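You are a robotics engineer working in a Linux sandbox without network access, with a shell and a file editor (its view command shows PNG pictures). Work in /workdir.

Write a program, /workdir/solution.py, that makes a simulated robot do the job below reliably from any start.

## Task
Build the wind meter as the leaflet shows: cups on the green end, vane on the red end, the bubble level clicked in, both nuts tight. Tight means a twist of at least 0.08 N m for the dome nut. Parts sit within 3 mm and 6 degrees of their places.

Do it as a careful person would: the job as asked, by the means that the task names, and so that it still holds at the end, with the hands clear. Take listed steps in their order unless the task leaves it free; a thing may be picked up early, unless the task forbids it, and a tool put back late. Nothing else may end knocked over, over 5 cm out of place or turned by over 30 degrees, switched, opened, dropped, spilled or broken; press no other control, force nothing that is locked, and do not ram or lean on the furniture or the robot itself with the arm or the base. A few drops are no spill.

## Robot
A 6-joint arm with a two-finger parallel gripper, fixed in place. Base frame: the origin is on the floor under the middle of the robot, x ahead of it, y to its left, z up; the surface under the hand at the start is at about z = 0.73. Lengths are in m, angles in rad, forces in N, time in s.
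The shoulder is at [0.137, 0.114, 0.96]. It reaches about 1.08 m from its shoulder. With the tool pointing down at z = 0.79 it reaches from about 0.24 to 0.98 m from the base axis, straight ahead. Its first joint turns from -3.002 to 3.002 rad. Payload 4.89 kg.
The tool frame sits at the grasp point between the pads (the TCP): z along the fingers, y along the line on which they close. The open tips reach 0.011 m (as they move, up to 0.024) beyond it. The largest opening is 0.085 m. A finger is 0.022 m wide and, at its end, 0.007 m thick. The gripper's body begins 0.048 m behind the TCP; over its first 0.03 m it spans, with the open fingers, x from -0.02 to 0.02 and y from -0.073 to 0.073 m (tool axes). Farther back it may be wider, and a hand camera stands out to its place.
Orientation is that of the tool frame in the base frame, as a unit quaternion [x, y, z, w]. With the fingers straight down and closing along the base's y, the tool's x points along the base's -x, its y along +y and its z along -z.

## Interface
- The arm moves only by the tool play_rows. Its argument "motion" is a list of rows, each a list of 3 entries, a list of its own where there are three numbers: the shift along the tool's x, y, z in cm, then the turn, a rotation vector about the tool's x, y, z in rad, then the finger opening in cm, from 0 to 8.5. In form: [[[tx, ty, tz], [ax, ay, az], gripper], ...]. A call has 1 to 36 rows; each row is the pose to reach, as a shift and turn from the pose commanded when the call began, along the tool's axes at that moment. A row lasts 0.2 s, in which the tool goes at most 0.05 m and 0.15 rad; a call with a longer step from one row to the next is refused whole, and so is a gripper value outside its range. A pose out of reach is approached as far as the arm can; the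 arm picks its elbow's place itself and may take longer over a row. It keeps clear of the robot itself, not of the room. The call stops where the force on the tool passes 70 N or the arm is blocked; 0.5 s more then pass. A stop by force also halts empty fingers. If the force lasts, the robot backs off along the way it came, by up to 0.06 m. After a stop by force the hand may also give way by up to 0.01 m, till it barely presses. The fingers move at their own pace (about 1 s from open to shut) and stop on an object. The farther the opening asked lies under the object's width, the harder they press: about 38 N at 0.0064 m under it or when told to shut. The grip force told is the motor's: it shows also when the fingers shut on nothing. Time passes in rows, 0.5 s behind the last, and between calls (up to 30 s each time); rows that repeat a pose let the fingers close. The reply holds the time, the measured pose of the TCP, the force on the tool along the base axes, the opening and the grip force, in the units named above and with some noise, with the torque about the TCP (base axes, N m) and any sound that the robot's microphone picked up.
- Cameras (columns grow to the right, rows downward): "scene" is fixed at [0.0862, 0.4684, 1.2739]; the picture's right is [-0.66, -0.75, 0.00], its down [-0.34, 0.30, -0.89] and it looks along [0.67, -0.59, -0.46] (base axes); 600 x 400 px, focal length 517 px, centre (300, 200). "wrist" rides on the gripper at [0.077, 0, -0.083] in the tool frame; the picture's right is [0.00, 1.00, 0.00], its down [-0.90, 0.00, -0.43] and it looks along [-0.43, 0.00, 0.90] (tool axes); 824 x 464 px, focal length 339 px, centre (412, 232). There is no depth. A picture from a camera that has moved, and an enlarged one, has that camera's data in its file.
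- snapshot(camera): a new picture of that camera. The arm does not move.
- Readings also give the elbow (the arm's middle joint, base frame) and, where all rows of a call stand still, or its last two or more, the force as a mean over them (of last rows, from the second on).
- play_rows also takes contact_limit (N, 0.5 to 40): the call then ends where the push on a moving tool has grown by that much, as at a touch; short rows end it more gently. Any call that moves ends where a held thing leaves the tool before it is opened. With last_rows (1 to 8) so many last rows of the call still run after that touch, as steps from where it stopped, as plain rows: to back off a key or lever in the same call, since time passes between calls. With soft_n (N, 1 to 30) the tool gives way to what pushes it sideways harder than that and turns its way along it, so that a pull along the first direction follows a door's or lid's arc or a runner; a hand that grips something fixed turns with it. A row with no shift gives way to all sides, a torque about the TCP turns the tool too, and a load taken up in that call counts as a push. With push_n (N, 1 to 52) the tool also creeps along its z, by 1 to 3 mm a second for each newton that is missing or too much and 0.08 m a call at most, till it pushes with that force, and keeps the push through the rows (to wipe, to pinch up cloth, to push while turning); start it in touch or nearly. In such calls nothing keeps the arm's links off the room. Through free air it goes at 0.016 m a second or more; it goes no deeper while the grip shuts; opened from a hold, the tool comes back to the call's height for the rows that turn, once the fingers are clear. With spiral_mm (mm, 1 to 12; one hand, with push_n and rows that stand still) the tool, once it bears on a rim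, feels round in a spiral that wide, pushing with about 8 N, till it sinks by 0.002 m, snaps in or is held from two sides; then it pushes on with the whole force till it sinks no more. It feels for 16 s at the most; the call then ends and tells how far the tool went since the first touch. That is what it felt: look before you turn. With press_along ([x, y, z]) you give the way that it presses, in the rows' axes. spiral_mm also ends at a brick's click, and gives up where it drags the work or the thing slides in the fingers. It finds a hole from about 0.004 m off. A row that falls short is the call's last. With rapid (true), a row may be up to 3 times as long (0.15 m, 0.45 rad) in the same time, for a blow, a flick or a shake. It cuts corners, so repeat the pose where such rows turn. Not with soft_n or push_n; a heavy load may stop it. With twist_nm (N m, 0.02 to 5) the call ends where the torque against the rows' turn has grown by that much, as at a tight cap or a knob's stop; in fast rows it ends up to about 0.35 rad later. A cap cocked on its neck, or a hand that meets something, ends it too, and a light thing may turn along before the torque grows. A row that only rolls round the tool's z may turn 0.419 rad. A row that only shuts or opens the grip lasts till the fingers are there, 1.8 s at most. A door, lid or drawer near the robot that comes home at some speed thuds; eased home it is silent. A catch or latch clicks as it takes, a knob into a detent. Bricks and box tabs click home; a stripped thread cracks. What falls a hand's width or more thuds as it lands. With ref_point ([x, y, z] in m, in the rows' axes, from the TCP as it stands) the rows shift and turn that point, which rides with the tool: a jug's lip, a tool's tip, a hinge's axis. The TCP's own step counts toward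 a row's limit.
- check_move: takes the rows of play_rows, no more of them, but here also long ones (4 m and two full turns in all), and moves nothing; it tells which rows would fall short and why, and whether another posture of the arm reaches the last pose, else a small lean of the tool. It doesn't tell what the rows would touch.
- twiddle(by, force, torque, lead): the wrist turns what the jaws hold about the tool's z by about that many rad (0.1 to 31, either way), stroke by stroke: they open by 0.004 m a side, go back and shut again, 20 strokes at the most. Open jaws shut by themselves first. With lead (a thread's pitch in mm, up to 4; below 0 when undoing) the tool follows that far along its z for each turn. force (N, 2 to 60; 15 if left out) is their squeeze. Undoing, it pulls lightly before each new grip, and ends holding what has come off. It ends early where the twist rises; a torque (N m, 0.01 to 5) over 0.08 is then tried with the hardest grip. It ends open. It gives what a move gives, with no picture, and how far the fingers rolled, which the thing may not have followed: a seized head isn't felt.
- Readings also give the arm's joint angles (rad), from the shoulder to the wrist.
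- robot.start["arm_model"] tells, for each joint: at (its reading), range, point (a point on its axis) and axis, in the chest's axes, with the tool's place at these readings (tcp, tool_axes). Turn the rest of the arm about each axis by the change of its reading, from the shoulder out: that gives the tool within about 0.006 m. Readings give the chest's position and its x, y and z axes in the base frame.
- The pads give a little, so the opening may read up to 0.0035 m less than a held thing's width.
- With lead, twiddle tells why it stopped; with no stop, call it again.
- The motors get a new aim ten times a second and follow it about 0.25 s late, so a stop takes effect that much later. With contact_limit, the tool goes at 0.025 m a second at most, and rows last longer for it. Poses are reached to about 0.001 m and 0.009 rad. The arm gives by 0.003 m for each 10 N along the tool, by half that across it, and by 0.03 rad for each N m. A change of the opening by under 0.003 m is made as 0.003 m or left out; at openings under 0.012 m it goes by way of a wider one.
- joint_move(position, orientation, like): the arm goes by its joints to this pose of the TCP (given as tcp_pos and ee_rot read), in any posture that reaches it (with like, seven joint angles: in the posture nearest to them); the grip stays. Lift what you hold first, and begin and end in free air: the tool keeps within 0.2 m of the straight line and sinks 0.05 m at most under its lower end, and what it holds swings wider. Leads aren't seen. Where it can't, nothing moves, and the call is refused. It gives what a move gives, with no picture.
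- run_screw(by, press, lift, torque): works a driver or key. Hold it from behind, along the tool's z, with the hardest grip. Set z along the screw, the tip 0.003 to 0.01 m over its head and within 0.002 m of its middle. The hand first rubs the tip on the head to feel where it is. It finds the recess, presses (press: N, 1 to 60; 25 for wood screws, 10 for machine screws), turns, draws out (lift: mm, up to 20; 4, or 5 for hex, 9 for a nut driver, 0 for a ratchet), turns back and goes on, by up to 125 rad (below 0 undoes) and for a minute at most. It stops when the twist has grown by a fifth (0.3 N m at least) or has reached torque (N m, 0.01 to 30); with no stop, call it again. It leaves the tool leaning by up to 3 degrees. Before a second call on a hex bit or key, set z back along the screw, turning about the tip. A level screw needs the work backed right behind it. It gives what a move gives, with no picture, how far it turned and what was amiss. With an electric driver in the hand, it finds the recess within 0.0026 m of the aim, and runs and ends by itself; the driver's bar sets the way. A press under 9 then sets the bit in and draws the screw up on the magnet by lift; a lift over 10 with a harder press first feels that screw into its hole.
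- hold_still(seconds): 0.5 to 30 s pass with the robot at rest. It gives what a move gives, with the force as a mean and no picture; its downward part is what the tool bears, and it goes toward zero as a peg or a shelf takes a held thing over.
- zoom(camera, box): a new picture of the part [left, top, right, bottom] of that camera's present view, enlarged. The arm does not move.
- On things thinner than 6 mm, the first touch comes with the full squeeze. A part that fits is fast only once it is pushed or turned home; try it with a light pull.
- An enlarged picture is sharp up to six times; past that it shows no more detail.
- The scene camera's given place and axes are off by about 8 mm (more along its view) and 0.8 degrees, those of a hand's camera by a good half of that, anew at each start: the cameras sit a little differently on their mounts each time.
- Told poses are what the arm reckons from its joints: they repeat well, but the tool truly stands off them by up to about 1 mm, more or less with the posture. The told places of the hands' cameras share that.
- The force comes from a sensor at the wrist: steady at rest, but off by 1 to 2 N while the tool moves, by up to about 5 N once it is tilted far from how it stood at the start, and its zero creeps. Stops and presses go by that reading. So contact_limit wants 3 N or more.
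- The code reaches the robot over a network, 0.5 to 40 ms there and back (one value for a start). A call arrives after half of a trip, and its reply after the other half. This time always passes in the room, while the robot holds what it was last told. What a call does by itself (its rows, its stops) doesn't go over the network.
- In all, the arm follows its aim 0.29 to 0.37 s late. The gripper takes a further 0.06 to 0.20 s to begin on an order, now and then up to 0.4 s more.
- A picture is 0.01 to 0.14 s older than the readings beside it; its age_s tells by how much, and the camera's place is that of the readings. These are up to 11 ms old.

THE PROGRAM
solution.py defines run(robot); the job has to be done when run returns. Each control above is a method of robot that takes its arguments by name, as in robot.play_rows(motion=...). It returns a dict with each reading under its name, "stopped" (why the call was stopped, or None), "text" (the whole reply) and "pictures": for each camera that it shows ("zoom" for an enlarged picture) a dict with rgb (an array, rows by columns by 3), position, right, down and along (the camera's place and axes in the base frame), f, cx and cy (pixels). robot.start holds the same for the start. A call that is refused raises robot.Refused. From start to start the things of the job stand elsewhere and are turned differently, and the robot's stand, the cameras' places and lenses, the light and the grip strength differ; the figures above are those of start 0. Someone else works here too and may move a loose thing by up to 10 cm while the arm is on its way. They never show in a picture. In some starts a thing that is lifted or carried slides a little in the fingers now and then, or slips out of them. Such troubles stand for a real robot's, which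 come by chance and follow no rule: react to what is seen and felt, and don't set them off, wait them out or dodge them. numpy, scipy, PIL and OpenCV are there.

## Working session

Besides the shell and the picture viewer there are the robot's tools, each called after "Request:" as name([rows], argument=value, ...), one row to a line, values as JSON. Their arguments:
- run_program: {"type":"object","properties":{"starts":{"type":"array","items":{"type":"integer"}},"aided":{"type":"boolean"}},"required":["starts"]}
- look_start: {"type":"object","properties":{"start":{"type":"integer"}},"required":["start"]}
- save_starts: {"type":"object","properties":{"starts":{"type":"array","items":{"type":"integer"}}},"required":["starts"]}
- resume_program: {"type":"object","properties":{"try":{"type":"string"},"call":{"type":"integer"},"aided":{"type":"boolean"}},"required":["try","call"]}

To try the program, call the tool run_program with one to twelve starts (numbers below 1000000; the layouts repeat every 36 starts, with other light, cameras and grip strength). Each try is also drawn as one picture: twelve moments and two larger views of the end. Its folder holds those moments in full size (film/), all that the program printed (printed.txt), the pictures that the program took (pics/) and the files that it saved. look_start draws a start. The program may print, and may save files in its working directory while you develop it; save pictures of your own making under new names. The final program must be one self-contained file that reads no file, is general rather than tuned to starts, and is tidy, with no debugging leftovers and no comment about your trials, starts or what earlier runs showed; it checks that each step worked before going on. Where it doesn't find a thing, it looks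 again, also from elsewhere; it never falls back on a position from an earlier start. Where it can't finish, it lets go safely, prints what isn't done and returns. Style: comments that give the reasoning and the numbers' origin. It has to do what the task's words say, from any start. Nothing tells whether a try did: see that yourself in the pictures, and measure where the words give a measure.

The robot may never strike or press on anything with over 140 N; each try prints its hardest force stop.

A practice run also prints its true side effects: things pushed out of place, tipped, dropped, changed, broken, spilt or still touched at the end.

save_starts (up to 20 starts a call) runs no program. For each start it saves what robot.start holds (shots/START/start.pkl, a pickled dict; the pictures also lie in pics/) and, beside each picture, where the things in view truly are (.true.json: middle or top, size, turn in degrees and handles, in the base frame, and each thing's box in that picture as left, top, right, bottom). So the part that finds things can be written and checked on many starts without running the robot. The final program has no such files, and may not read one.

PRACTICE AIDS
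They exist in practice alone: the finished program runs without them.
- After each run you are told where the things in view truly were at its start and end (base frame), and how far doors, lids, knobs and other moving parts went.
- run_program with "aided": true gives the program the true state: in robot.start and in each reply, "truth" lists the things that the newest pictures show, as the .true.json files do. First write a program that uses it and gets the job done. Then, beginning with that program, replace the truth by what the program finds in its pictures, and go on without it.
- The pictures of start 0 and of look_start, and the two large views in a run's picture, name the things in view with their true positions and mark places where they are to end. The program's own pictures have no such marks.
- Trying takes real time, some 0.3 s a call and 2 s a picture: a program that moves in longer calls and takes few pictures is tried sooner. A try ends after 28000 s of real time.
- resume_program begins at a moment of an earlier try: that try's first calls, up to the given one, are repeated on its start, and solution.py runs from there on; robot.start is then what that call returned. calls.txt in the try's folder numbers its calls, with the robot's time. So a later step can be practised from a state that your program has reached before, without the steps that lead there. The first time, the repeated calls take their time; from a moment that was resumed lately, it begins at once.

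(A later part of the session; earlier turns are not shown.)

```bash
cd /workdir/dev && cat p7_hand.py
```

```text
# ----------------------------------------------------------------------------------------
# Handling: taking parts, checking them in the hand, pushing them home, putting them down
# ----------------------------------------------------------------------------------------

# How a round part is held, in mm: its width there, and how far the tips stay over its underside.
HOLDS = {LEVEL: (20, 5.5), SPEED_SENSOR: (27, 1.8), DIRECTION_SENSOR: (27, 1.8), TALL_HOUSING: (27, 25),
         SHORT_HOUSING: (38, 3), BEARING: (18.8, 0), CUP_HUB: (42, 3), VANE_HUB: (42, 3), NUT: (24, 2.5)}
PLAY = 10 * MM      # the fingers open this much wider than a part
SQUEEZE = 7 * MM    # and shut this much narrower, which gives their full force
YAWS = np.arange(-180, 180, 15) * DEG
LEANS = np.array([0, 10, -10, 20, -20, 30, -30, 40, -40]) * DEG
# Where to try next when a part catches. Bores and sockets take a miss of about 0.7 mm.
ASIDE = [radius * MM * level_way((first + angle) * DEG)
         for radius, first in ((0.8, 0), (1.4, 45), (2.0, 0)) for angle in (0, 180, 90, 270)]
SPINE = np.r_[np.arange(40)[:, None] * X, np.arange(1, 10)[:, None] * -Z] * MM    # the middle of stem and peg


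class Misfit(Trouble):
    """The held part does not go in; nothing else is in doubt."""


class Grip:
    """The hand's pose in a part's frame, the part's width there, and how unwelcome the grip is.

    Pads that come at a stem askew roll it square as they shut.
    """

    def __init__(self, hand, width, cost, askew=0.0):
        self.hand, self.width, self.cost, self.askew = hand, width, cost, askew

    def on(self, part):
        return part.place @ turn(self.askew * X) @ self.hand


def pads_on(height, yaw, lean, width, low_corner=12 * MM):
    """The hand with the lowest point of its tips at a height. Leaning, it holds near that corner."""
    along = low_corner * np.sin(np.clip(lean, -30 * DEG, 30 * DEG))
    height += (PAD_HALF - abs(along)) * abs(np.sin(lean))
    return shift(height * Z) @ pointing_down(yaw, lean) @ shift([-along, 0, -tip_reach(width)])


def round_grips(shape, leans=LEANS):
    width, tips = np.array(HOLDS[shape]) * MM
    return [Grip(pads_on(tips, yaw, lean, width), width, 6 * abs(lean)) for lean in leans for yaw in YAWS]


# A hub held by its boss, with the tips just over its face, cannot slip under a push.
BOSS_GRIPS = [Grip(pads_on(HUB_FACE + 0.6 * MM, yaw, 0, BOSS_WIDTH), BOSS_WIDTH, 0) for yaw in YAWS]


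def stem_grips(shape):
    """Grips with the pads flat on the stem. At yaw 0 the camera is on the peg's side and sees it.

    A part that stands in its rack or hub is held just outside the peg's head, with the tips
    level with the stem's underside. One that lies is held from the side, outside the hub's rim.
    """
    width, middle = 2 * STEM_HALF, (13 if shape is POINTER else 16) * MM
    grips = [Grip(shift(middle * X) @ pads_on(-2.3 * MM, yaw, 0, width), width, yaw) for yaw in (0, np.pi)]
    if shape is POINTER:
        # Its stem is too short for other grips, but its nose takes the pads from any side.
        return grips + [Grip(shift(BULK[POINTER]) @ turn(side * X) @ pads_on(-4 * MM, yaw, lean, NOSE_WIDTH, 0), NOSE_WIDTH,
                             3 + yaw + abs(side) + 4 * abs(lean))
                        for side in YAWS[5:-4] for lean in LEANS[:5] for yaw in (0, np.pi)]
    grips += [Grip(shift((middle + 6 * MM) * X) @ pads_on(-2.8 * MM, yaw, lean, width, 0), width, 4 + yaw + 6 * abs(lean))
              for lean in 1.2 * LEANS[1:5] for yaw in (0, np.pi)]
    return grips + [Grip(shift((middle + 6 * MM) * X) @ turn(side * X) @ pads_on(-depth, yaw, lean, width, 0), width,
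                         2 + yaw + 3 * abs(lean) + (5 * MM - depth) / MM)
                    for side in (-90 * DEG, 90 * DEG) for lean in 1.2 * LEANS[:7]
                    for depth in (5 * MM, 3 * MM) for yaw in (0, np.pi)]


def tipping_grips(shape):
    """Grips that lean halfway to a round part's side, from either end, or come from that side.

    They serve to set it up again, by a quarter turn at a time.
    """
    width, tips = np.array(HOLDS[shape]) * MM
    band = shape.skin[np.abs(length(shape.skin[:, :2]) - width / 2) < 0.1 * MM, 2]
    middle = shift((band.min() + band.max()) / 2 * Z)
    hands = [pads_on(max(tips - 4 * MM, 1 * MM), yaw, lean * DEG, width, corner * MM)
             for yaw in YAWS[::2] for lean in (40, 50, -40, -50) for corner in (12, 3)]
    hands += [middle @ turn(np.pi * Y) @ inverse(middle) @ hand for hand in hands]
    hands += [middle @ turn(side * Y) @ pads_on(-4 * MM, yaw, 0, width) for side in (-90 * DEG, 90 * DEG) for yaw in (0, np.pi)]
    return [Grip(hand, width, 5) for hand in hands]


def rough_grips(shape):
    """All grips that hold a part well enough to move it, if not to fit it."""
    if shape not in PEGGED:
        return round_grips(shape) + tipping_grips(shape)
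    width, grips = 2 * STEM_HALF, []
    for middle, side, lean, depth, yaw in itertools.product((11, 16, 21, 26), YAWS[::6], 1.4 * LEANS, (6, 3), (0, np.pi)):
        hand = shift(middle * MM * X) @ turn(side * X) @ pads_on(-depth * MM, yaw, lean, width, 0)
        if hand_gap(hand, width + 2 * MM, shape.skin) > 0.5 * MM:
            grips += [Grip(hand, width, 4 * abs(roll) + 2 * abs(lean) + (6 - depth) / 2, roll) for roll in 1.75 * LEANS[:5]]
    # Closing along the stem, the pads meet the peg squarely however the part has rolled.
    for side, aside, depth, yaw in itertools.product(YAWS, (-7, 0, 7), (3, 1), (-90 * DEG, 90 * DEG)):
        hand = shift(SPINE[-1]) @ turn(side * X) @ shift(aside * MM * Y) @ pads_on(-depth * MM, yaw, 0, PEG_WIDTH)
        if hand_gap(hand, PEG_WIDTH + 3 * MM, shape.skin) > 1.2 * MM:
            grips.append(Grip(hand, PEG_WIDTH, 3 - depth / 2))
    return grips + (bowl_grips() if shape is CUP else stem_grips(shape))


def bowl_grips():
    """Grips across a cup's rim. Friction of 0.3 would hold a rim that lies up to 33 degrees askew."""
    width, grips = 2 * BOWL_RADIUS, []
    for around, askew, lean, yaw in itertools.product((45, 65, 90, 115, 135), (0, 15, -15), YAWS, (0, np.pi)):
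        across = shift(BOWL) @ turn((90 - around) * DEG * Y) @ turn((90 - askew) * DEG * X)
        hand = across @ turn(lean * Y) @ pads_on(-6 * MM, yaw, 0, width)
        if hand_gap(hand, width + 3 * MM, CUP.skin) > 1 * MM:
            grips.append(Grip(hand, width, 2 + abs(askew) / 15))
    return grips


def pinched(place):
    """The point of stem, peg or bowl that lies between the tips, given the part's place in the tool frame."""
    spine = apply(place, np.r_[SPINE, [BOWL]])
    return spine[length(spine - (tip_reach(PEG_WIDTH) - 4 * MM) * Z).argmin()]


def squared(place, width):
    """A part's place in the tool frame once the pads have shut on it: centred, and a stem or peg flat between them."""
    face, pivot = place[:3, np.abs(place[1, :3]).argmax()], pinched(place)
    normal = np.cross(face * np.sign(face[1]), Y) * (width <= PEG_WIDTH)
    return shift(pivot * (1, 0, 1)) @ turn(unit(normal) * np.arcsin(length(normal))) @ shift(-pivot) @ place


def way_out(hand):
    """The most nearly upward way that runs along the pads."""
    return unit(Z - hand[2, 1] * hand[:3, 1])


class Hands(Bench):
    def __init__(self, robot):
        super().__init__(robot)
        self.down = Z   # which way was down, in the tool frame, when the held part was taken
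        self.fit_to_use = False     # whether it may be fitted as it is held
        self.astray = []    # the shapes of parts that got lost
        self.refuted = []   # parts that a close look did not find where they seemed to be

    def holders(self, part):
        """The stand or rack that a part is in. The fingers come close to it, and go by feel there."""
        return [thing for thing in self.things if part.place[2, 2] > 0.9 and (
            thing.shape is BEARING_STAND and length((thing.middle - part.middle)[:2]) < 8 * MM
            or thing.shape in (CUP_RACK, VANE_RACK) and part.shape in PEGGED
            and (np.abs(apply(inverse(thing.place), part.place[:3, 3])[:2]) < (8 * MM, thing.shape.high[1])).all())]

    def merit(self, space, hand, width, travel, floor):
        """The room, in mm up to 5, for the open hand on its way in, less a little for an awkward wrist."""
        flipped = is_sideways(hand)
        joints = self.arm.solve(hand, flipped)
        # The last 1.5 mm are gone by feel, so a touch there does no harm.
        room = -1 if joints is None else min(
            space.gap(shift(height * (Z if flipped else way_out(hand))) @ hand, width + PLAY, flipped, floor)
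            for height in (1.5 * MM, travel / 2, travel + 15 * MM))
        if room < 0.5 * MM:
            return -np.inf
        return min(room / MM, 5) - 0.5 * abs(joints[5]) - 3 * flipped * abs(np.cos(joints[4]))

    def choose_grip(self, part, grips, seats, travel, spared=()):
        """The grip and the number of the seat that leave most room at both ends of the carry, or None.

        seats holds pairs of a place for the part and how unwelcome that is. The spared things
        do not count there.
        """
        here, there = self.space(part, *self.holders(part), loaded=False), self.space(part, *spared, loaded=False)
        floor = part.points[:, 2].min() if part.shape in PEGGED or part.place[2, 2] < 0.99 else 0
        known, best = {}, (-np.inf, None)

        def at_seat(hand, width):
            key = tuple(np.round(hand[:3].ravel(), 4) + 0.0)
            if key not in known:
                known[key] = self.merit(there, hand, width, travel, MAT_TOP - 2 * MM)
            return known[key]

        for grip in sorted(grips, key=lambda g: g.cost):
            if 10 - grip.cost < best[0] + 0.5:
                break
            hand = grip.on(part)
            if hand[2, 2] > -0.6:
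                continue
            total = self.merit(here, hand, grip.width, 30 * MM, floor) - grip.cost
            if total == -np.inf or total + 5 < best[0] or hand_gap(hand, grip.width + 7 * MM, part.points) < 0.5 * MM:
                continue
            for number, (seat, cost) in enumerate(seats):
                if total + 5 - cost > best[0] + 0.5:
                    merit = total + at_seat(seat @ grip.hand, grip.width) - cost
                    best = max(best, (merit, (grip, number)), key=lambda choice: choice[0])
        if best[1]: print("   grip", round(best[0], 1), show(best[1][0].hand), best[1][1])    #DEV
        return best[1]

    def choose_seat(self, seats, travel, costs=0):
        """The number of the seat that leaves most room to the hand, as it holds the part."""
        space = self.space(loaded=False)
        merits = [self.merit(space, self.hand_for(seat), self.arm.width, travel, MAT_TOP - 2 * MM) for seat in seats]
        if max(merits, default=-np.inf) == -np.inf:
            raise Trouble(f"there is no room to put the {self.held.shape.name} in its place")
        return int(np.argmax(np.subtract(merits, costs)))

    def inspect(self, part, tilts=None):
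        """Fix a part's place by two close looks from different sides."""
        shape, place, views = part.shape, part.place, []
        near = shift(part.middle + 70 * MM * Z) @ pointing_down(self.arm.bearing(part.middle))
        if shape in PEGGED:
            for slant in (0, 40 * DEG):
                points = np.r_[part.points + 8 * MM, part.points - 8 * MM]
                views.append(self.look_at([part], points, near, slant, views, 0.5 * slant * place[:3, 0], 0.16))
            # Only a socket holds such a part upright, and that holds it true.
            if tilts or self.holders(part):
                place = shift(place[:3, 3]) @ turn(heading(place[:3, 0]) * Z)
                place, met = search(views, shape, place, slack(4, tilts or [0.3, 1, 4]))
            else:
                place, met = best_of(search(views, shape, place @ turn(roll * X), slack(4, [12, 5, 4]))
                                     for roll in np.array([0, -25, 25]) * DEG)
            if shape is CUP and met < 0.62 and not tilts:
                # It is black, and from afar one attitude looks much like another.
                spot = shift([*apply(part.place, BOWL)[:2], MAT_TOP]) @ turn(heading(part.place[:3, 0]) * Z)
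                place, met = best_of([(place, met), locate_anyhow(views, CUP, spot, 18 * DEG)])
        else:
            turns = 10 * DEG if shape in HUBS else 0.0
            for slant in (0, 30 * DEG):
                views.append(self.look_at([part], apply(place, shape.skin), near, slant, views))
                place, met = locate(views[-1:], shape, place, 5 * MM, turns)
                if met < 0.3:
                    break
            place, met = fit(views, shape, place, slack([3, 3, 2], [0.01, 0.01, 3 if turns else 0.01]))
        print("   seen", shape.name, round(met, 2), show(place), "moved", show(inverse(part.place) @ place)); tile("seen", views, shape, place)    #DEV
        if met < 0.4:
            self.refuted.append(Thing(shape, part.place))
            self.astray.append(shape)
            raise Trouble(f"the {shape.name} is not where it was")
        part.place = place

    def hunt(self, shape):
        """Seek a part that may have fallen: by its colours, most of all where these are new. Lists what it finds."""
        known = [thing for thing in self.things if thing.shape in PARTS and thing.score > SURE]
        plan = self.plan_of(self.overview(), known)
        disc = ring(0, np.clip(round(shape.size / MM / 5), 8, 25))
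        marks = [(1, colour, 8, disc) for colour in sorted({colour for weight, colour, _, _ in MARKS[shape] if weight > 0})]
        radius = length(shape.skin - BULK.get(shape, shape.middle)).max()
        for score, spot in plan.search(marks, 4, apart=radius + 10 * MM, before=self.plan_of(self.first_views)):
            if score < 0.06:
                break
            part, views = Thing(shape, spot @ settled(shape, SAME)), []
            points = apply(spot, along_circle(radius + 8 * MM, 12 * MM, 10 * MM)[0])
            near = shift(spot[:3, 3] + 80 * MM * Z) @ pointing_down(self.arm.bearing(spot[:3, 3]))
            try:
                for slant in (0, 35 * DEG):
                    views.append(self.look_at([part], points, near, slant, views))
            except Trouble:
                continue    # what cannot be looked at cannot be taken either
            part.place, met = locate_anyhow(views, shape, spot, np.pi)
            print("   hunt", shape.name, round(score, 2), show(spot)[:2], round(met, 2), show(part.place)); tile("hunt %.2f" % met, views, shape, part.place)    #DEV
            if met > 0.6 and not any(other.shape is shape and part.overlaps(other) for other in known):
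                self.things = [t for t in self.things if t.shape is not shape or t.score > SURE] + [part]
                return [part]
        return []

    def take(self, part, grip):
        self.arm.move(self.grasp(part, grip), step=10 * MM)

    def grasp(self, part, grip):
        """Shut the fingers on a part. Gives the pose that they came from."""
        arm, hand, shape = self.arm, grip.on(part), part.shape
        above = shift(30 * MM * way_out(hand)) @ hand
        self.go(above, grip.width + PLAY)
        arm.move(blend(hand, above, 0.5), step=15 * MM)
        if arm.feel(hand[:3, 3] - arm.aim[:3, 3], step=2.5 * MM):
            if arm.place[2, 3] > hand[2, 3] + 2.5 * MM:
                arm.move(above)
                raise Trouble(f"the fingers met something at the {shape.name}")
            arm.move(raised(arm.place, 1 * MM))
        arm.grip(grip.width - SQUEEZE)
        print("   took", round(arm.width * 1e3, 1), arm.force, show(inverse(hand) @ arm.place))    #DEV
        if not grip.width - 3.5 * MM < arm.width < grip.width + (1.2 if shape in PEGGED and not grip.askew else 2.5) * MM:
            arm.grip(grip.width + PLAY)
            arm.move(above)
            raise Trouble(f"the fingers missed the {shape.name}")
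        view = self.look_in_hand(shape, part.place)
        if shape in PEGGED:
            part.place = squared(inverse(view.hand) @ part.place, grip.width)
        else:
            # The part still stands on its ground, so its height is sure and one look tells the rest.
            place, met = locate([view], shape, part.place, 2.5 * MM, 2 * DEG * (shape in HUBS))
            print("   gripped", round(met, 2), show(inverse(part.place) @ place)); tile("gripped", [view], shape, place)    #DEV
            part.place = inverse(view.hand) @ place
        self.things.remove(part)
        self.fit_to_use = True
        self.held, self.down, arm.loaded = part, -arm.place[2, :3], True
        dump_held(self, view, "standing")    #DEV
        return above

    def look_in_hand(self, shape, place):
        """A picture of a part between the fingers, or of its peg alone where that faces the camera."""
        peg_shows = shape in PEGGED and place[:3, 0] @ self.arm.place[:3, 0] < 0
        return self.look(apply(place, shape.skin[shape.skin[:, 0] < 5 * MM] if peg_shows else shape.skin))

    def check_held(self):
        """See whether the part has moved between the fingers.

        One picture tells little along its line of sight. So the part is taken to have turned
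        between the pads and slid either down or along them, and that only where it fits clearly better.
        """
        arm, part = self.arm, self.held
        if not arm.holding:
            raise Trouble(f"the {part.shape.name} is not in the hand")
        view = self.look_in_hand(part.shape, arm.place @ part.place)
        dump_held(self, view, "carried")    #DEV
        pivot = pinched(part.place) if part.shape in PEGGED else part.middle
        frame = shift(pivot) @ turn(np.cross(Z, self.down))
        shape, frame = assembled("held", [(part.shape, inverse(frame) @ part.place)]), view.hand @ frame
        stayed, met = fit([view], shape, frame, slack([0.03, 0.3, 0.3], [0.02, 0.2, 0.02]))
        slides = []
        for way in (Z, X):
            places = spread(stayed, (shift, way, 6 * MM, 0.4 * MM), (turn, Y, 16 * DEG, 2 * DEG))
            moved = places[rate_places([view], shape, places, 0.4 * MM).argmax()]
            slides.append(fit([view], shape, moved, slack(0.07 + way, [0.02, 1.5, 0.02]), 0.8 * MM))
        moved, better = max(slides, key=lambda slide: slide[1] - 0.02 * length((slide[0] - stayed)[:3, 3]) / MM)
        print("   in hand", round(met, 2), show(inverse(frame) @ stayed), round(better, 2), show(inverse(frame) @ moved), round(arm.width * 1e3, 1))    #DEV
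        tile("held %.2f" % met, [view], shape, stayed)    #DEV
        if better > met + 0.2: print("   SLID"); tile("slid %.2f" % better, [view], shape, moved)    #DEV
        part.place = inverse(view.hand) @ (moved if better > met + 0.2 else stayed) @ inverse(frame) @ view.hand @ part.place
        if max(met, better) < 0.3 and self.fit_to_use:
            self.fit_to_use = False
            raise Misfit(f"the {part.shape.name} has shifted in the hand")

    def hand_for(self, place):
        return place @ inverse(self.held.place)

    def let_go(self, height):
        """Open the fingers and draw them away from the part, to a height over it. Gives the part."""
        arm, part = self.arm, self.held
        part.place = arm.place @ part.place
        self.things.append(part)
        self.held, arm.loaded = None, False
        arm.grip(max(arm.opening, min(arm.width + PLAY, OPEN)))
        if is_sideways(arm.aim):
            arm.move(arm.aim @ shift(-25 * MM * Z), step=10 * MM)
        self.rise(height)
        return part

    def rise(self, height, rest=0):
        """Go up. The robot halts once on the way if it takes the parting for a lost hold."""
        goal = raised(self.arm.aim, height)
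        if self.arm.move(goal, step=20 * MM, rest=rest):
            self.arm.move(goal, step=20 * MM, rest=rest)

    def spare_places(self, part):
        """Ways for a part to rest at a free spot of the mat, each with how unwelcome it is.

        A round one stands upright or else lies with its top toward the robot, which can then set it up.
        """
        shape, others = part.shape, cKDTree(self.space(part).points[:, :2])
        if shape in PEGGED:
            rolls = {CUP: (90, 65, 115, 140, 40, -90), TAIL: (90, -90), POINTER: (75, -75, 105, -105)}[shape]
            rests = [(yaw, lying(shape, roll * DEG), 2 * rank) for rank, roll in enumerate(rolls) for yaw in YAWS[::3]]
        else:
            rests = [(yaw, SAME, 0) for yaw in YAWS[::3]]
            rests += [(yaw, settled(shape, turn(-90 * DEG * Y) @ turn(spin * Z)), 10) for yaw in YAWS[9:16:3] for spin in YAWS[::6]]
        places = [(shift(spot) @ turn((self.arm.bearing(spot) + yaw) * Z) @ attitude, cost)
                  for spot in self.free_spots(part) for yaw, attitude, cost in rests]
        outlines = [apply(place, shape.skin[::5]) for place, _ in places]
        return [entry for entry, points in zip(places, outlines) if others.query(points[:, :2])[0].min() > 6 * MM
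                and (np.abs(apply(inverse(self.mat), points)[:, :2]) < MAT_HALF - 15 * MM).all()]

    def set_down(self, place):
        self.go(self.hand_for(raised(place, 25 * MM)))
        self.check_held()
        self.arm.move(self.hand_for(raised(place, 12 * MM)))
        self.arm.feel(-20 * MM * Z, step=1.5 * MM)
        self.let_go(45 * MM)

    def lay_nearer(self, part):
        """Take a part in whatever way there is, and lay it where any grip is open."""
        places = self.spare_places(part)
        grips = [grip for grip in rough_grips(part.shape) if not (grip.askew and self.holders(part))]
        choice = self.choose_grip(part, grips, places, 10 * MM)
        if choice is not None:
            print("   lay nearer", part.shape.name, show(part.place), show(places[choice[1]][0]), show(choice[0].on(part)))    #DEV
            self.take(part, choice[0])
            self.fit_to_use = False
            self.set_down(places[choice[1]][0])
        return choice is not None

    def drag_clear(self, part):
        """Where the fingers find no room round a part, put their tips on it and draw it into the open."""
        arm, space = self.arm, self.space(part)
        spot = apply(part.place, BOWL if part.shape is CUP else part.shape.middle)
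        spot[2] = part.points[length((part.points - spot)[:, :2]) < 20 * MM, 2].max()
        options = []
        for way, yaw, lean in itertools.product(map(level_way, YAWS[::2]), YAWS[::2], LEANS[:7]):
            hands = [shift(spot + step * way) @ pads_on(0, yaw, lean, 0, 0) for step in (0, 20 * MM, 40 * MM)]
            if arm.solve(raised(hands[0], 30 * MM)) is not None and min(space.gap(hand, 0) for hand in hands) > 2 * MM:
                room = sum(space.tree.query(part.points[::4] + step * way + 3 * MM * Z)[0].clip(0, 20 * MM).mean()
                           for step in (10 * MM, 25 * MM, 40 * MM))
                options.append((room - 0.01 * abs(lean) + 0.002 * way @ unit(arm.base - spot), hands))
        if not options:
            raise Trouble(f"there is no room to take the {part.shape.name}")
        first, _, last = max(options, key=lambda option: option[0])[1]
        print("   drag", show(first), show(last))    #DEV
        self.go(raised(first, 30 * MM), 0)
        arm.move(raised(first, 6 * MM))
        arm.feel((part.points[:, 2].min() + 2 * MM - spot[2] - 6 * MM) * Z, step=1.5 * MM)
        print("   drag touch", show(inverse(first) @ arm.place), arm.force)    #DEV
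        arm.move(raised(arm.aim, -1.5 * MM))
        arm.feel(last[:3, 3] - first[:3, 3], 12, 4 * MM)
        self.rise(40 * MM)

    def lower(self, seat, stages, near, entered, along):
        """Lower the held part by feel until it rests near its seat.

        stages holds heights over the seat, each with the length of the rows that lead to it.
        Where the part catches it is lifted and tried just beside. Under the height entered it
        would only drag its shaft or hub along, so there it is rubbed in first.
        """
        arm, hand, rubs = self.arm, self.hand_for(seat), 0
        for aside in ASIDE:
            for level, step in stages:
                way = hand[2, 3] + level - arm.aim[2, 3]
                if way < -step and arm.feel(way * Z, step=step):
                    break
            height = arm.place[2, 3] - hand[2, 3]
            print("   lowered", show(inverse(seat) @ arm.place @ self.held.place), arm.force)    #DEV
            if height < -2.5 * MM or not arm.holding:
                break
            if height < near:
                return
            rubs += height < entered
            if not (height < entered and rubs < 5 and self.rub(along)):
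                arm.move(shift(aside) @ raised(hand, height + 2 * MM), rest=1)
        self.rise(max(stages[0][0] - height, 0) + 20 * MM)
        raise Misfit(f"the {self.held.shape.name} does not go into its place")

    def rub(self, along, press=2 * MM):
        """Press on with about 4 N and rub through the middle, in ever new directions. True once the hand gives."""
        arm = self.arm
        start, height = arm.aim, arm.place[2, 3]
        pressed = raised(start, -press)
        for way in (level_way(along + angle * DEG) for angle in (0, 90, 45, 135, 0, 90)):
            arm.move(pressed, shift(1.5 * MM * way) @ pressed, shift(-1.5 * MM * way) @ pressed, pressed, step=1 * MM, rest=1)
            print("      rub %.1f" % ((arm.place[2, 3] - height) / MM), arm.force)    #DEV
            if (height - arm.place[2, 3]) / press > 0.65:
                return True
        arm.move(start)
        return False
```

```bash
cd /workdir/dev && sed -n 296,486p p8_job.py
```

```text
        self.grasp(part, choice[0])
        self.note_loose(part, end)

    def push(self, height, hardest, end=None, sound=None):
        """Push down toward a height, 2.5 mm or about 5 N at a time. Gives how far short the tool stayed.

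        A thing that slid is home, or caught, once it stands 16 N more. The cross arm starts to
        tip at 8 N on an end, 65 mm outside its foot; aiming inward holds it up by its shaft.
        """
        arm = self.arm
        arm.move(rest=2)
        start, first, force, sliding = arm.aim, arm.place[:3, 3], 0.0, np.inf
        inward = unit((self.cross_arm.middle - end.tip) * (1, 1, 0)) if end else np.zeros(3)
        depth, step, tipped = 0.0, 2.5 * MM, 0.0
        for _ in range(40):
            before, depth = arm.place[2, 3], depth + step
            lever = 65 * MM / (before - MAT_TOP - 20 * MM)
            tipped += max((first - arm.place[:3, 3]) @ inward - 1.2 * MM, 0)
            aside = (max(force - 4, 0) * lever / STIFFNESS + min(tipped, 4 * MM)) * inward
            stopped = arm.move(shift(aside - depth * Z) @ start, step=5 * MM, rest=2)
            force, short, gone = arm.force[2] - arm.zero[2], arm.place[2, 3] - height, before - arm.place[2, 3]
            print("      push %.1f" % (short / MM), arm.force - arm.zero, (arm.place[:3, 3] - first) @ inward / MM, arm.width, re.findall("ft_torque: (.*)", arm.told)[-1:])    #DEV
            slides = gone > 0.7 * step and force > 8
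            step, sliding = 5 * MM if slides and short > 11 * MM else 2.5 * MM, force if slides else sliding
            if stopped or force > min(hardest, sliding + 16) or short < -3 * MM or (sound and sound in arm.told):
                break
        self.ease(raised(start, arm.place[2, 3] - first[2] + 0.5 * MM))
        return short

    def ease(self, aim):
        """Take the load off: rise while the cross arm springs back, then follow it if its foot has slid."""
        arm = self.arm
        for _ in range(7):
            arm.move(aim, step=5 * MM, rest=2)
            load = arm.force - arm.zero
            print("      eased", load, arm.place[:3, 3] / MM, arm.width)    #DEV
            if load[2] > 2.5:
                aim = raised(aim, (load[2] - 1) / STIFFNESS)
            elif length(load[:2]) > 2:
                aim = shift(load * (1, 1, 0) / (1.4 * STIFFNESS)) @ aim
            else:
                return

    def tips_over(self, top, clear):
        """Bring the shut fingertips clear above top, whose y is the line to close on. Gives the hand on it."""
        arm = self.arm
        hands = [top @ pads_on(0, yaw, 0, 0, 0) for yaw in (0, np.pi)]
        hands = [hand for hand in hands if arm.solve(raised(hand, clear)) is not None]
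        if not hands:
            raise Trouble("there is no room to press")
        hand = min(hands, key=lambda h: abs(arm.solve(raised(h, clear))[5] - arm.joints[5]))
        self.go(raised(hand, clear), 0)
        return hand

    def press_with_tips(self, hand, hardest, end=None, sound=None):
        """From above, touch what stands at hand, push on it and come back up."""
        arm = self.arm
        clear = arm.aim[2, 3] - hand[2, 3]
        arm.settle(raised(hand, clear))
        arm.feel(-(clear + 2 * MM) * Z, step=2 * MM)
        print("   tips touch %.1f" % ((arm.place[2, 3] - hand[2, 3]) / MM), arm.width)    #DEV
        short = self.push(hand[2, 3], hardest, end, sound)
        self.rise(clear - short)
        return short

    def turn_rotor(self, end, angle):
        """Turn a hub on its shaft by its rim. The pads sit 6 mm toward a socket, clear of the other two."""
        arm, hub, space = self.arm, end.rotor[0], self.space(*end.rotor)
        width = HOLDS[hub.shape][0] * MM
        options = []
        for socket, yaw, lean in itertools.product(end.sockets, (0, np.pi), LEANS[:5]):
            hand = hub.place @ turn(socket * Z) @ shift(6 * MM * X) @ pads_on(7 * MM, yaw, lean, width, 0)
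            path = [about(hub.place[:3, 3], share * angle) @ hand for share in np.linspace(0, 1, 13)]
            joints = [arm.solve(raised(hand, 40 * MM)) for hand in path]
            if (all(j is not None for j in joints) and np.abs(np.diff(joints, axis=0)).max() < 1
                    and min(hand_gap(path[0], width + PLAY, part.points) for part in end.rotor) > 1.5 * MM
                    and min(space.gap(hand, width + PLAY) for hand in path) > 1.5 * MM):
                options.append((10 * abs(lean) + abs(joints[0][5] - arm.joints[5]), path))
        if not options:
            raise Trouble(f"the {hub.shape.name} cannot be turned")
        path = min(options, key=lambda option: option[0])[1]
        self.go(raised(path[0], 40 * MM), width + PLAY)
        arm.move(raised(path[0], 28 * MM))
        if not arm.feel(-28 * MM * Z, step=3 * MM):
            arm.grip(width - SQUEEZE)
            stopped = arm.move(*path[1:], rest=2, twist_nm=0.3)
            print("   turned", np.degrees(angle), arm.width, arm.force, stopped, re.findall("ft_torque.*", arm.told)[-2:])    #DEV
            self.note_turn(end, heading(arm.place[:3, 1]) - heading(path[0][:3, 1]))
            arm.grip(width + PLAY)
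        self.rise(path[0][2, 3] + 40 * MM - arm.aim[2, 3])

    # The steps

    def bring_near(self):
        """Slide the cross arm in a little if the fingers cannot point straight down over a shaft."""
        arm, cross_arm, width = self.arm, self.cross_arm, 28 * MM

        def in_reach(change, spare=5 * MM):
            change = shift(spare * level_way(arm.bearing(cross_arm.middle))) @ change
            tips = [apply(change, end.tip) for end in self.ends]
            return all(arm.solve(shift(tip + 63 * MM * Z) @ pointing_down(arm.bearing(tip))) is not None for tip in tips)

        if in_reach(SAME):
            return
        space, middle, inward = self.space(cross_arm), cross_arm.place[:3, 3], arm.bearing(cross_arm.middle) + np.pi
        # It stays within 4 cm and 24 degrees of where it stood.
        moves = sorted(itertools.product(np.arange(0, 41, 5) * MM, np.arange(-75, 76, 25) * DEG, np.arange(-24, 25, 3) * DEG),
                       key=lambda move: length(np.divide(move, (50 * MM, 10, 30 * DEG))))
        hands = [cross_arm.place @ pads_on(38 * MM, yaw, lean, width, 0) for lean in LEANS[:3] for yaw in (0, np.pi)]
        for way, veer, turned in moves:
            changes = [shift(share * way * level_way(inward + veer)) @ about(middle, share * turned) for share in (0, 0.5, 1)]
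            if in_reach(changes[-1], 8 * MM) and all(
                    space.tree.query(apply(change, cross_arm.points))[0].min() > 4 * MM for change in changes[1:]):
                hand = next((hand for hand in hands if arm.solve(raised(hand, 40 * MM)) is not None
                             and all(space.gap(change @ hand, width + PLAY) > 4 * MM for change in changes)), None)
                if hand is not None:
                    break
        else:
            raise Trouble("there is no room to bring the cross arm within reach")
        print("   bring", way, np.degrees([veer, turned]))    #DEV
        self.go(raised(hand, 40 * MM), width + PLAY)
        arm.move(raised(hand, 22 * MM))
        if arm.feel(-22 * MM * Z, step=3 * MM) or abs(arm.grip(width - SQUEEZE) - width) > 3 * MM:
            arm.grip(width + PLAY)
            self.rise(30 * MM)
            raise Trouble("the fingers missed the cross arm")
        before = arm.place
        arm.move(raised(hand, 2 * MM), raised(changes[-1] @ hand, 2 * MM), changes[-1] @ hand, step=4 * MM, rest=2)
        print("   dragged", show(inverse(changes[-1] @ hand) @ arm.place), arm.force)    #DEV
        self.move_assembly(changes[-1] if length((arm.place - changes[-1] @ before)[:3, 3]) < 3 * MM else SAME)
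        arm.grip(width + PLAY)
        self.rise(40 * MM)
        self.first_views = self.survey_again()
        if not in_reach(SAME, 2 * MM):
            raise Trouble("the cross arm did not come within reach")

    def click_level_in(self):
        arm = self.arm
        for _ in range(3):
            place = self.carry(LEVEL, round_grips(LEVEL), self.ends, self.level_seat, 3 * MM)
            arm.told = ""
            self.push(self.hand_for(place)[2, 3] + 1.5 * MM, 45, sound="snap")
            level = self.let_go(25 * MM)
            if "snap" not in arm.told:
                # The fingers may slide along it before it clicks; their tips cannot.
                level.place = raised(place, 1.5 * MM)
                self.inspect(level)
                if length((level.place - place)[:2, 3]) > 3 * MM:
                    continue
                hand = self.tips_over(raised(self.cross_arm.place, place[2, 3] + 12 * MM - MAT_TOP), 12 * MM)
                if self.press_with_tips(raised(hand, -0.5 * MM), 55, sound="snap") > 1 * MM and "snap" not in arm.told:
                    continue
            level.place = place
            self.fitted.append(level)
            return
        raise Trouble("the bubble level does not click in")

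    def slide_on(self, shape, end):
        """Sensors, housings and hubs slide freely down their shaft, so one that was dropped on it may be home."""
        dropped = end.part(shape)
        if dropped:
            if dropped.place[2, 3] < end.seat(shape)[2, 3] + 2 * MM:
                return
            self.take_back(dropped, end, round_grips(shape))
            self.draw_off(end)
        yaws = {VANE_HUB: [self.north], CUP_HUB: self.arm.bearing(end.tip) + np.array([90, 210, 330]) * DEG}.get(shape, YAWS)
        seat = self.slide_down(shape, round_grips(shape), end, lambda: end.seat(shape), yaws)
        self.note_fitted(self.let_go(end.top - end.heights[shape] + 15 * MM), seat, end)

    def press_bearing_on(self, end, drift):
        """It takes up to 30 N all the way: more than the pads hold, and a fingertip would cock it.

        So it is only started on the tip, and then driven home with the other end's hub.
        """
        arm, travel = self.arm, end.top - end.heights[BEARING]
        if end.part(drift):
            self.take_back(end.part(drift), end, BOSS_GRIPS)
            self.lift_from_bearing(end)
        elif end.part(BEARING):
            self.find_tip(end, self.over(end))
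        else:
            place = self.carry(BEARING, round_grips(BEARING, LEANS[:3]), [end], lambda: raised(end.seat(BEARING), travel - MM), MM)
            arm.feel(-7 * MM * Z)
            self.push(self.hand_for(place)[2, 3], 11, end)
            self.note_fitted(self.let_go(18 * MM), place, end)
        bearing = end.part(BEARING)
        for tries in range(5):
            height = self.bearing_height(end)
            if height < 1.5 * MM:
                bearing.place = end.seat(BEARING)
                return
```

```bash
cd /workdir/dev && cat p6_bench.py p9_run.py t25.py st.py final.sh mk.sh
```

```text
# ----------------------------------------------------------------------------------------
# The bench: what stands where, and moves and looks that keep clear of it
# ----------------------------------------------------------------------------------------

WIDE_BERTH = 12 * MM    # kept from all things on the way
LINK_RADIUS = 62 * MM   # of the wrist and the forearm
OPEN = 85 * MM


def is_sideways(hand):
    """A hand that points nearly level is reached with the wrist turned over."""
    return hand[2, 2] > -0.4


def hand_gap(hand, opening, points):
    """The least distance from the hand to the points, up to 30 mm."""
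    low, high = hand_boxes(opening)
    points = apply(inverse(hand), points)
    points = points[((points > low.min(0) - 30 * MM) & (points < high.max(0) + 30 * MM)).all(1), None]
    return length(np.maximum(np.maximum(low - points, points - high), 0)).min(initial=30 * MM)


class Space:
    """The room that some things leave to the hand and to what it holds."""

    def __init__(self, arm, things, held=None):
        self.arm = arm
        self.points = np.concatenate([thing.points for thing in things] + [[(0, 0, -1.0)]])
        self.tree = cKDTree(self.points)
        self.held = None if held is None else held.points[::3]

    def gap(self, hand, opening, flipped=False, floor=MAT_TOP):
        """The least distance to a thing or the floor, up to 30 mm; -1 for a pose out of reach."""
        joints = self.arm.solve(hand, flipped)
        if joints is None:
            return -1.0
        links = self.arm.forward(joints)[1]
        low, high = hand_boxes(opening)
        upward = hand[2, :3]
        gaps = [30 * MM, self.tree.query(links, distance_upper_bound=0.1)[0].min() - LINK_RADIUS,
                links[:, 2].min() - LINK_RADIUS - MAT_TOP,
                hand[2, 3] + np.minimum(low * upward, high * upward).sum(1).min() - floor]
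        gaps.append(hand_gap(hand, opening, self.points))
        if self.held is not None:
            held = apply(hand, self.held)
            gaps += [self.tree.query(held, distance_upper_bound=30 * MM)[0].min(), held[:, 2].min() - floor]
        return min(gaps)

    def hides(self, hand, eye, point):
        """Whether something stands in the line of sight, short of the point's last 25 mm."""
        line = along_lines([eye], [point + 25 * MM * unit(eye - point)], 4 * MM)[0]
        trees = [self.tree] + ([] if self.held is None else [cKDTree(apply(hand, self.held))])
        return any(tree.query(line, distance_upper_bound=0.01)[0].min() < 8 * MM for tree in trees)


class Bench:
    def __init__(self, robot):
        self.arm = Arm(robot)
        self.eye = Eye(self.arm)
        self.things = []
        self.held = None    # a thing whose place is in the tool frame
        self.mat = find_mat([View(robot.start["pictures"]["scene"])])
        self.mat_colour = None
        self.first_views = []   # of the bench as it was before anything could fall

    def all(self, shape):
        return [thing for thing in self.things if thing.shape is shape]

    def space(self, *spared, loaded=True):
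        return Space(self.arm, [t for t in self.things if t not in spared], self.held if loaded else None)

    # Moving

    def lifted(self, place, height, flipped):
        """The pose at a height over a place, drawn in toward the robot as far as the reach asks."""
        inward = unit((self.arm.base - place[:3, 3]) * (1, 1, 0))
        for drawn in np.arange(0, 0.3, 0.01):
            above = shift(max(height - place[2, 3], 0) * Z + drawn * inward) @ place
            if self.arm.solve(above, flipped) is not None:
                return above
        return place

    def route(self, goal, opening):
        """The lowest way to a pose that keeps its berth. The joints turn evenly between its corners.

        The parts lie near the table's edge, so a held one is led inward before it is raised.
        """
        arm, space = self.arm, self.space()
        start, flipped = arm.aim, arm.flipped
        ends = [(place, max(space.gap(place, opening, flipped), 0)) for place in (start, goal)]
        leads = (0.6, 0.45, 0.3, 0.15, 0) if self.held and start[2, 3] < min(goal[2, 3], MAT_TOP + 0.08) else (0,)
        for berth, back, height, lead in itertools.product((WIDE_BERTH, 4 * MM), (0, 0.06),
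                                                           (0, 0.84, 0.88, 0.92, 0.96, 1.0, 1.06), leads):
            first, last = (place @ shift(-back * Z) for place in (start, goal))
            low = shift(lead * (last - first)[:3, 3] * (1, 1, 0)) @ first
            corners = [first, low, self.lifted(low, height, flipped), self.lifted(last, height, flipped), last, goal]
            joints = [arm.joints] + [arm.solve(place, flipped) for place in corners]
            if any(angles is None for angles in joints):
                continue
            path = []
            for first, last in zip(joints, joints[1:]):
                # No part of the hand moves by more than 20 mm from one trial to the next.
                count = int(np.abs(last - first) @ (0.9, 0.9, 0.5, 0.3, 0.25, 0.1) / (20 * MM) + 0.8)
                path += [arm.forward(first + (last - first) * (k + 1) / count)[0] for k in range(count)]
            # Close to its ends the way may be as tight as they are.
            if all(space.gap(place, opening, flipped) >= min(
                    [berth] + [gap - 1.5 * MM + 0.1 * length(place[:3, 3] - end[:3, 3]) for end, gap in ends])
                   for place in path[:-1]):
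                return thinned(start, path[:-1] + [goal])
        raise Trouble("there is no free way for the arm")

    def go(self, goal, opening=None, flipped=None):
        arm = self.arm
        flipped = is_sideways(goal) if flipped is None else flipped
        if flipped != arm.flipped:
            self.flip(goal, flipped)
        opening = arm.opening if opening is None else opening
        path = self.route(goal, arm.width if self.held else opening)
        stopped = arm.move(*path, opening=opening, rest=2)
        if stopped:
            raise Trouble(f"the arm was stopped on its way: {stopped}")
        arm.settle(goal, 2 * MM)

    def flip(self, goal, flipped):
        """Turn the wrist over, high above the near side of the mat.

        Only the last joint but one moves, by 50 degrees, through the stretch where it is straight.
        """
        arm = self.arm
        spot = arm.base + 0.62 * level_way(heading(goal[:3, 3] - arm.base)) + 0.06 * Z
        joints = arm.solve(shift(spot) @ pointing_down(arm.bearing(spot)))
        joints[3:] = joints[3] - 45 * DEG, (25 if flipped else -25) * DEG, np.clip(arm.joints[5], -2, 2)
        self.go(arm.forward(joints)[0], flipped=arm.flipped)
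        joints[4] *= -1
        stopped = arm.swing(arm.forward(joints)[0], joints)
        if stopped or arm.flipped != flipped:
            raise Trouble(f"the wrist did not turn over: {stopped}")

    # Looking

    def viewpoint(self, spared, points, stands, unlike=(), flipped=False):
        """The first of the stands that is free and sees the points, from a side not yet seen."""
        space, sight, middle = self.space(), self.space(*spared), points.mean(0)
        for hand in stands:
            eye = apply(hand, self.eye.mount[:3, 3])
            if (all(unit(eye - middle) @ unit(view.eye - middle) < np.cos(22 * DEG) for view in unlike)
                    and self.eye.takes_in(hand, points) and space.gap(hand, self.arm.width, flipped) >= WIDE_BERTH
                    and not sight.hides(hand, eye, middle)):
                return hand
        return None

    def stands(self, point, near, slant, distance, across):
        """Poses for a look at a point; first those near a pose, at the slant and square to across."""
        if is_sideways(near):
            axis = unit(np.cross(Z, near[:3, 2]))
            hands = [turn(yaw * Z) @ turn(dip * axis) @ near
                     for yaw in np.arange(-60, 61, 20) * DEG for dip in np.arange(15, 61, 15) * DEG]
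        else:
            hands = [pointing_down(heading(np.cross(near[:3, 1], Z)) + yaw, lean)
                     for yaw in np.arange(-180, 180, 30) * DEG for lean in np.arange(-45, 46, 15) * DEG]
        found = []
        for hand in hands:
            turned = length(turn_vector(inverse(near) @ hand))
            for off_axis, back in itertools.product((0, 11 * DEG, 20 * DEG), (0, 0.03, 0.07, 0.13, 0.2)):
                stand = self.eye.stand(point, distance + back, hand, off_axis)
                sight = unit(apply(stand, self.eye.mount[:3, 3]) - point)
                found.append((length(stand[:3, 3] - near[:3, 3]) + 0.12 * turned + back
                              + 0.4 * abs(np.arccos(sight[2]) - slant) + abs(sight @ across), stand))
        return [hand for _, hand in sorted(found, key=lambda entry: entry[0])]

    def look_at(self, things, points, near, slant=0.0, unlike=(), across=np.zeros(3), distance=0.15):
        """An enlarged picture of points on the given things, with the wrist in the posture of near."""
        middle, flipped = (points.min(0) + points.max(0)) / 2, is_sideways(near)
        hand = self.viewpoint(things, points, self.stands(middle, near, slant, distance, across), unlike, flipped)
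        if hand is None:
            raise Trouble(f"there is no place to look at the {things[0].shape.name} from")
        self.go(hand, flipped=flipped)
        return self.look(points)

    def free_spots(self, part):
        """Spots on the mat with room for a part and the fingers, the roomiest of the near ones first."""
        spots = apply(self.mat, np.insert(patch(-5, 2, 14), 2, 0, 1) * 25 * MM)
        room = cKDTree(self.space(part).points[:, :2]).query(spots[:, :2])[0] - part.shape.size / 2
        merit = np.minimum(room, 0.04) - 0.05 * length(spots - self.arm.base)
        return [spots[k] for k in np.argsort(-merit)[:5] if room[k] > 5 * MM]

    def look(self, points):
        view = self.eye.look(points, 10 * MM)
        view.covers = self.all(CUP_RACK) + self.all(VANE_RACK)
        return view

    def overview(self, slant=0.0):
        """Six pictures that cover the mat and its verge, each from about 0.38 m."""
        views, size = [], self.eye.size
        yaw = heading(self.mat[:3, 0])
        for forward, sideways in ((-0.1, -0.28), (-0.1, 0), (-0.1, 0.28), (0.11, 0.28), (0.11, 0), (0.11, -0.28)):
            point = apply(self.mat, (forward, sideways, 0))
            stands = (self.eye.stand(point, 0.38, pointing_down(yaw, lean), 12 * DEG)
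                      for lean in slant + np.arange(0, 45, 4) * DEG)
            hand = next((hand for hand in stands if self.arm.solve(hand) is not None), None)
            if hand is not None:
                self.go(hand, None if self.held else OPEN, flipped=False)
                # The box leaves out the bottom third, which the fingers fill.
                views.append(self.eye.zoom(np.r_[size * (1 / 6, 0), size * (5 / 6, 2 / 3)]))
        return views

    def plan_of(self, views, covering=()):
        return Plan(views, self.mat, MAT_HALF + 0.11, self.mat_colour, covering)

    def first_survey(self):
        """Find the mat and the cross arm, and square the camera up roughly on the latter."""
        if self.mat is None:
            self.mat = shift(self.arm.place[:3, 3] * (1.4, 1.4, 0) + MAT_TOP * Z) @ turn(heading(self.arm.place[:3, 3]) * Z)
        for _ in range(3):
            views, guess = self.overview(), self.mat
            self.mat = find_mat(views)
            if self.mat is None:
                raise Trouble("the mat is not in sight")
            if length(self.mat[:3, 3] - guess[:3, 3]) < 0.05 and length(turn_vector(inverse(guess) @ self.mat)) < 0.15:
                break
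        self.mat_colour = np.median(np.concatenate([view.rgb[greenish(view.rgb)] for view in views]), 0)
        rough = self.plan_of(views).search(MARKS[CROSS_ARM], 1, ALL_ROUND)[0][1]
        sightings = [[], [], []]
        for view in views:
            if view.shows(apply(rough, CROSS_ARM.skin)).mean() > 0.35:
                place = locate([view], CROSS_ARM, rough, 20 * MM, 4 * DEG)[0]
                # The camera may sit up to 20 mm off along its view, so the distance is left open.
                place, met = best_of(search([view], CROSS_ARM, shift(farther * MM * unit(place[:3, 3] - view.eye)) @ place,
                                            slack([4, 4, 6], [0.6, 0.6, 1])) for farther in (-14, 0, 14))
                for seen, end in zip(sightings, (GREEN, SAME, RED)):
                    point = apply(place @ end, BEAM_TOP * Z)
                    if met > 0.5 and view.shows(point):
                        seen.append((view, view.on_plane(view.project(point), MAT_TOP + BEAM_TOP)))
        if any(sightings):
            self.correct(calibrate([seen for seen in sightings if seen], 0.5 * MM)[0], views)
        return views

    def correct(self, correction, views):
        self.eye.correction = correction
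        for view in views:
            view.camera = view.told @ correction

    def calibrate_on(self, bearing, views):
        """Find the camera's true place from looks at a bearing, whose seal shows sharply from all sides."""
        point, seen, hands = apply(bearing.place, 6 * MM * Z), [], []
        yaw = self.arm.bearing(point)
        for turned, lean, off_axis, aside, distance in (
                (0, 0, 10, 0, 0.24), (0, 25, 0, 0, 0.14), (0, -25, 25, 0, 0.14), (-80, 0, 10, 28, 0.15),
                (-150, -10, 22, 0, 0.14), (-80, 20, 5, -25, 0.16), (80, 20, 5, 25, 0.16), (80, 0, 10, -28, 0.15)):
            stands = (self.eye.stand(point, distance + back, pointing_down(yaw + (turned + veer) * DEG, lean * DEG),
                                     off_axis * DEG, aside * DEG)
                      for back in (0, 0.03, 0.07, 0.12) for veer in (0, 25, -25))
            hand = self.viewpoint([bearing], point[None], stands)
            if hand is None:
                continue
            self.go(hand)
            view = self.eye.look(point, 25 * MM)
            hands.append((view.hand, self.arm.offset))
            place = locate([view], BEARING, bearing.place, 14 * MM)[0]
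            place = locate([view], BEARING, place, 2.5 * MM)[0]
            place, met = fit([view], BEARING, place, slack(8, 0.01))
            if met > 0.45:
                # Only the line of sight counts, so the point is put back on the known height.
                seen.append((view, view.on_plane(view.project(apply(place, 6 * MM * Z)), point[2])))
        if len(seen) < 5:
            return False
        correction, residue = calibrate([seen], 0.15 * MM)
        print("   calibration", show(correction), round(residue * 1e3, 2))    #DEV
        if residue > 0.5 * MM:
            return False
        self.correct(correction, views)
        self.eye.centre_on_tool(hands)
        return True


def thinned(start, path):
    """Leave out as many of the poses as the length of a row allows."""
    kept = [start]
    for place, following in zip(path, path[1:]):
        step = inverse(kept[-1]) @ following
        bent = unit(place[:3, 3] - kept[-1][:3, 3]) @ unit(following[:3, 3] - place[:3, 3]) < 0.9
        if bent or length(step[:3, 3]) > ROW_SHIFT or length(turn_vector(step)) > ROW_TURN:
            kept.append(place)
    return kept[1:] + path[-1:]


def run(robot):
    job = Job(robot)
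    steps = job.steps()
    try:
        while steps:
            job.attempt(*steps[0][1:])
            steps.pop(0)
        print("The wind meter is built.")
    except Trouble as trouble:
        print(f"Giving up, as {trouble}. Not done: {'; '.join(step[0] for step in steps)}.")
    try:
        job.withdraw()
    except (Trouble, robot.Refused) as trouble:
        print(f"The hand stays where it is, as {trouble}.")
exec(open('/workdir/dev/st.py').read())
job=state('031_start14/state_544.pkl'); arm=job.arm
job.things=[t for t in job.things if t.shape is not CUP or t in job.fitted]
cup=Thing(CUP,shift(np.array([900.6,84.4,741.6])*MM)@pose(Rotation.from_euler('ZYX',[156.6,-11.6,88.9],degrees=True).as_matrix())); job.things.append(cup)
print([(t.shape.name,show(t.place)) for t in job.things if length(t.middle-cup.middle)<.2])
places=job.spare_places(cup); grip,k=job.choose_grip(cup,rough_grips(CUP),places,10*MM)
hand=grip.on(cup); above=shift(30*MM*way_out(hand))@hand; print(show(hand),grip.width)
sp=job.space(); s2=job.space(cup)
for back in (0,.03,.06):
    print(back,[round(1e3*s2.gap(raised(above@shift(-back*Z),h),grip.width+PLAY),1) for h in np.arange(0,.16,.01)])
print([round(1e3*s2.gap(shift(h*way_out(hand))@hand,grip.width+PLAY),1) for h in np.arange(0,.16,.01)])
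"""load a pickled job state offline"""
exec(open('/workdir/dev/tl.py').read())
import re,builtins
src=open('/workdir/dev/d_dev.py').read()
class Spy: pass
exec(src[src.index('def load_state'):src.index('def resume_state')])
def state(f):
    return load_state('/workdir/runs/'+f,Spy())
def tile(*a,**k): pass
np.set_printoptions(precision=2, suppress=True, linewidth=200)
#!/bin/bash
# final build: all parts without the development lines
cd /workdir/dev; cat p[1-9]*.py | grep -v '#DEV' > ${1:-../solution.py}; python -m py_compile ${1:-../solution.py} && wc ${1:-../solution.py}
#!/bin/bash
cd /workdir/dev; cat p[0-9]*.py d_dev.py "$@" > ../solution.py; python -m pyflakes ../solution.py 2>/dev/null | head; python -m py_compile ../solution.py
```

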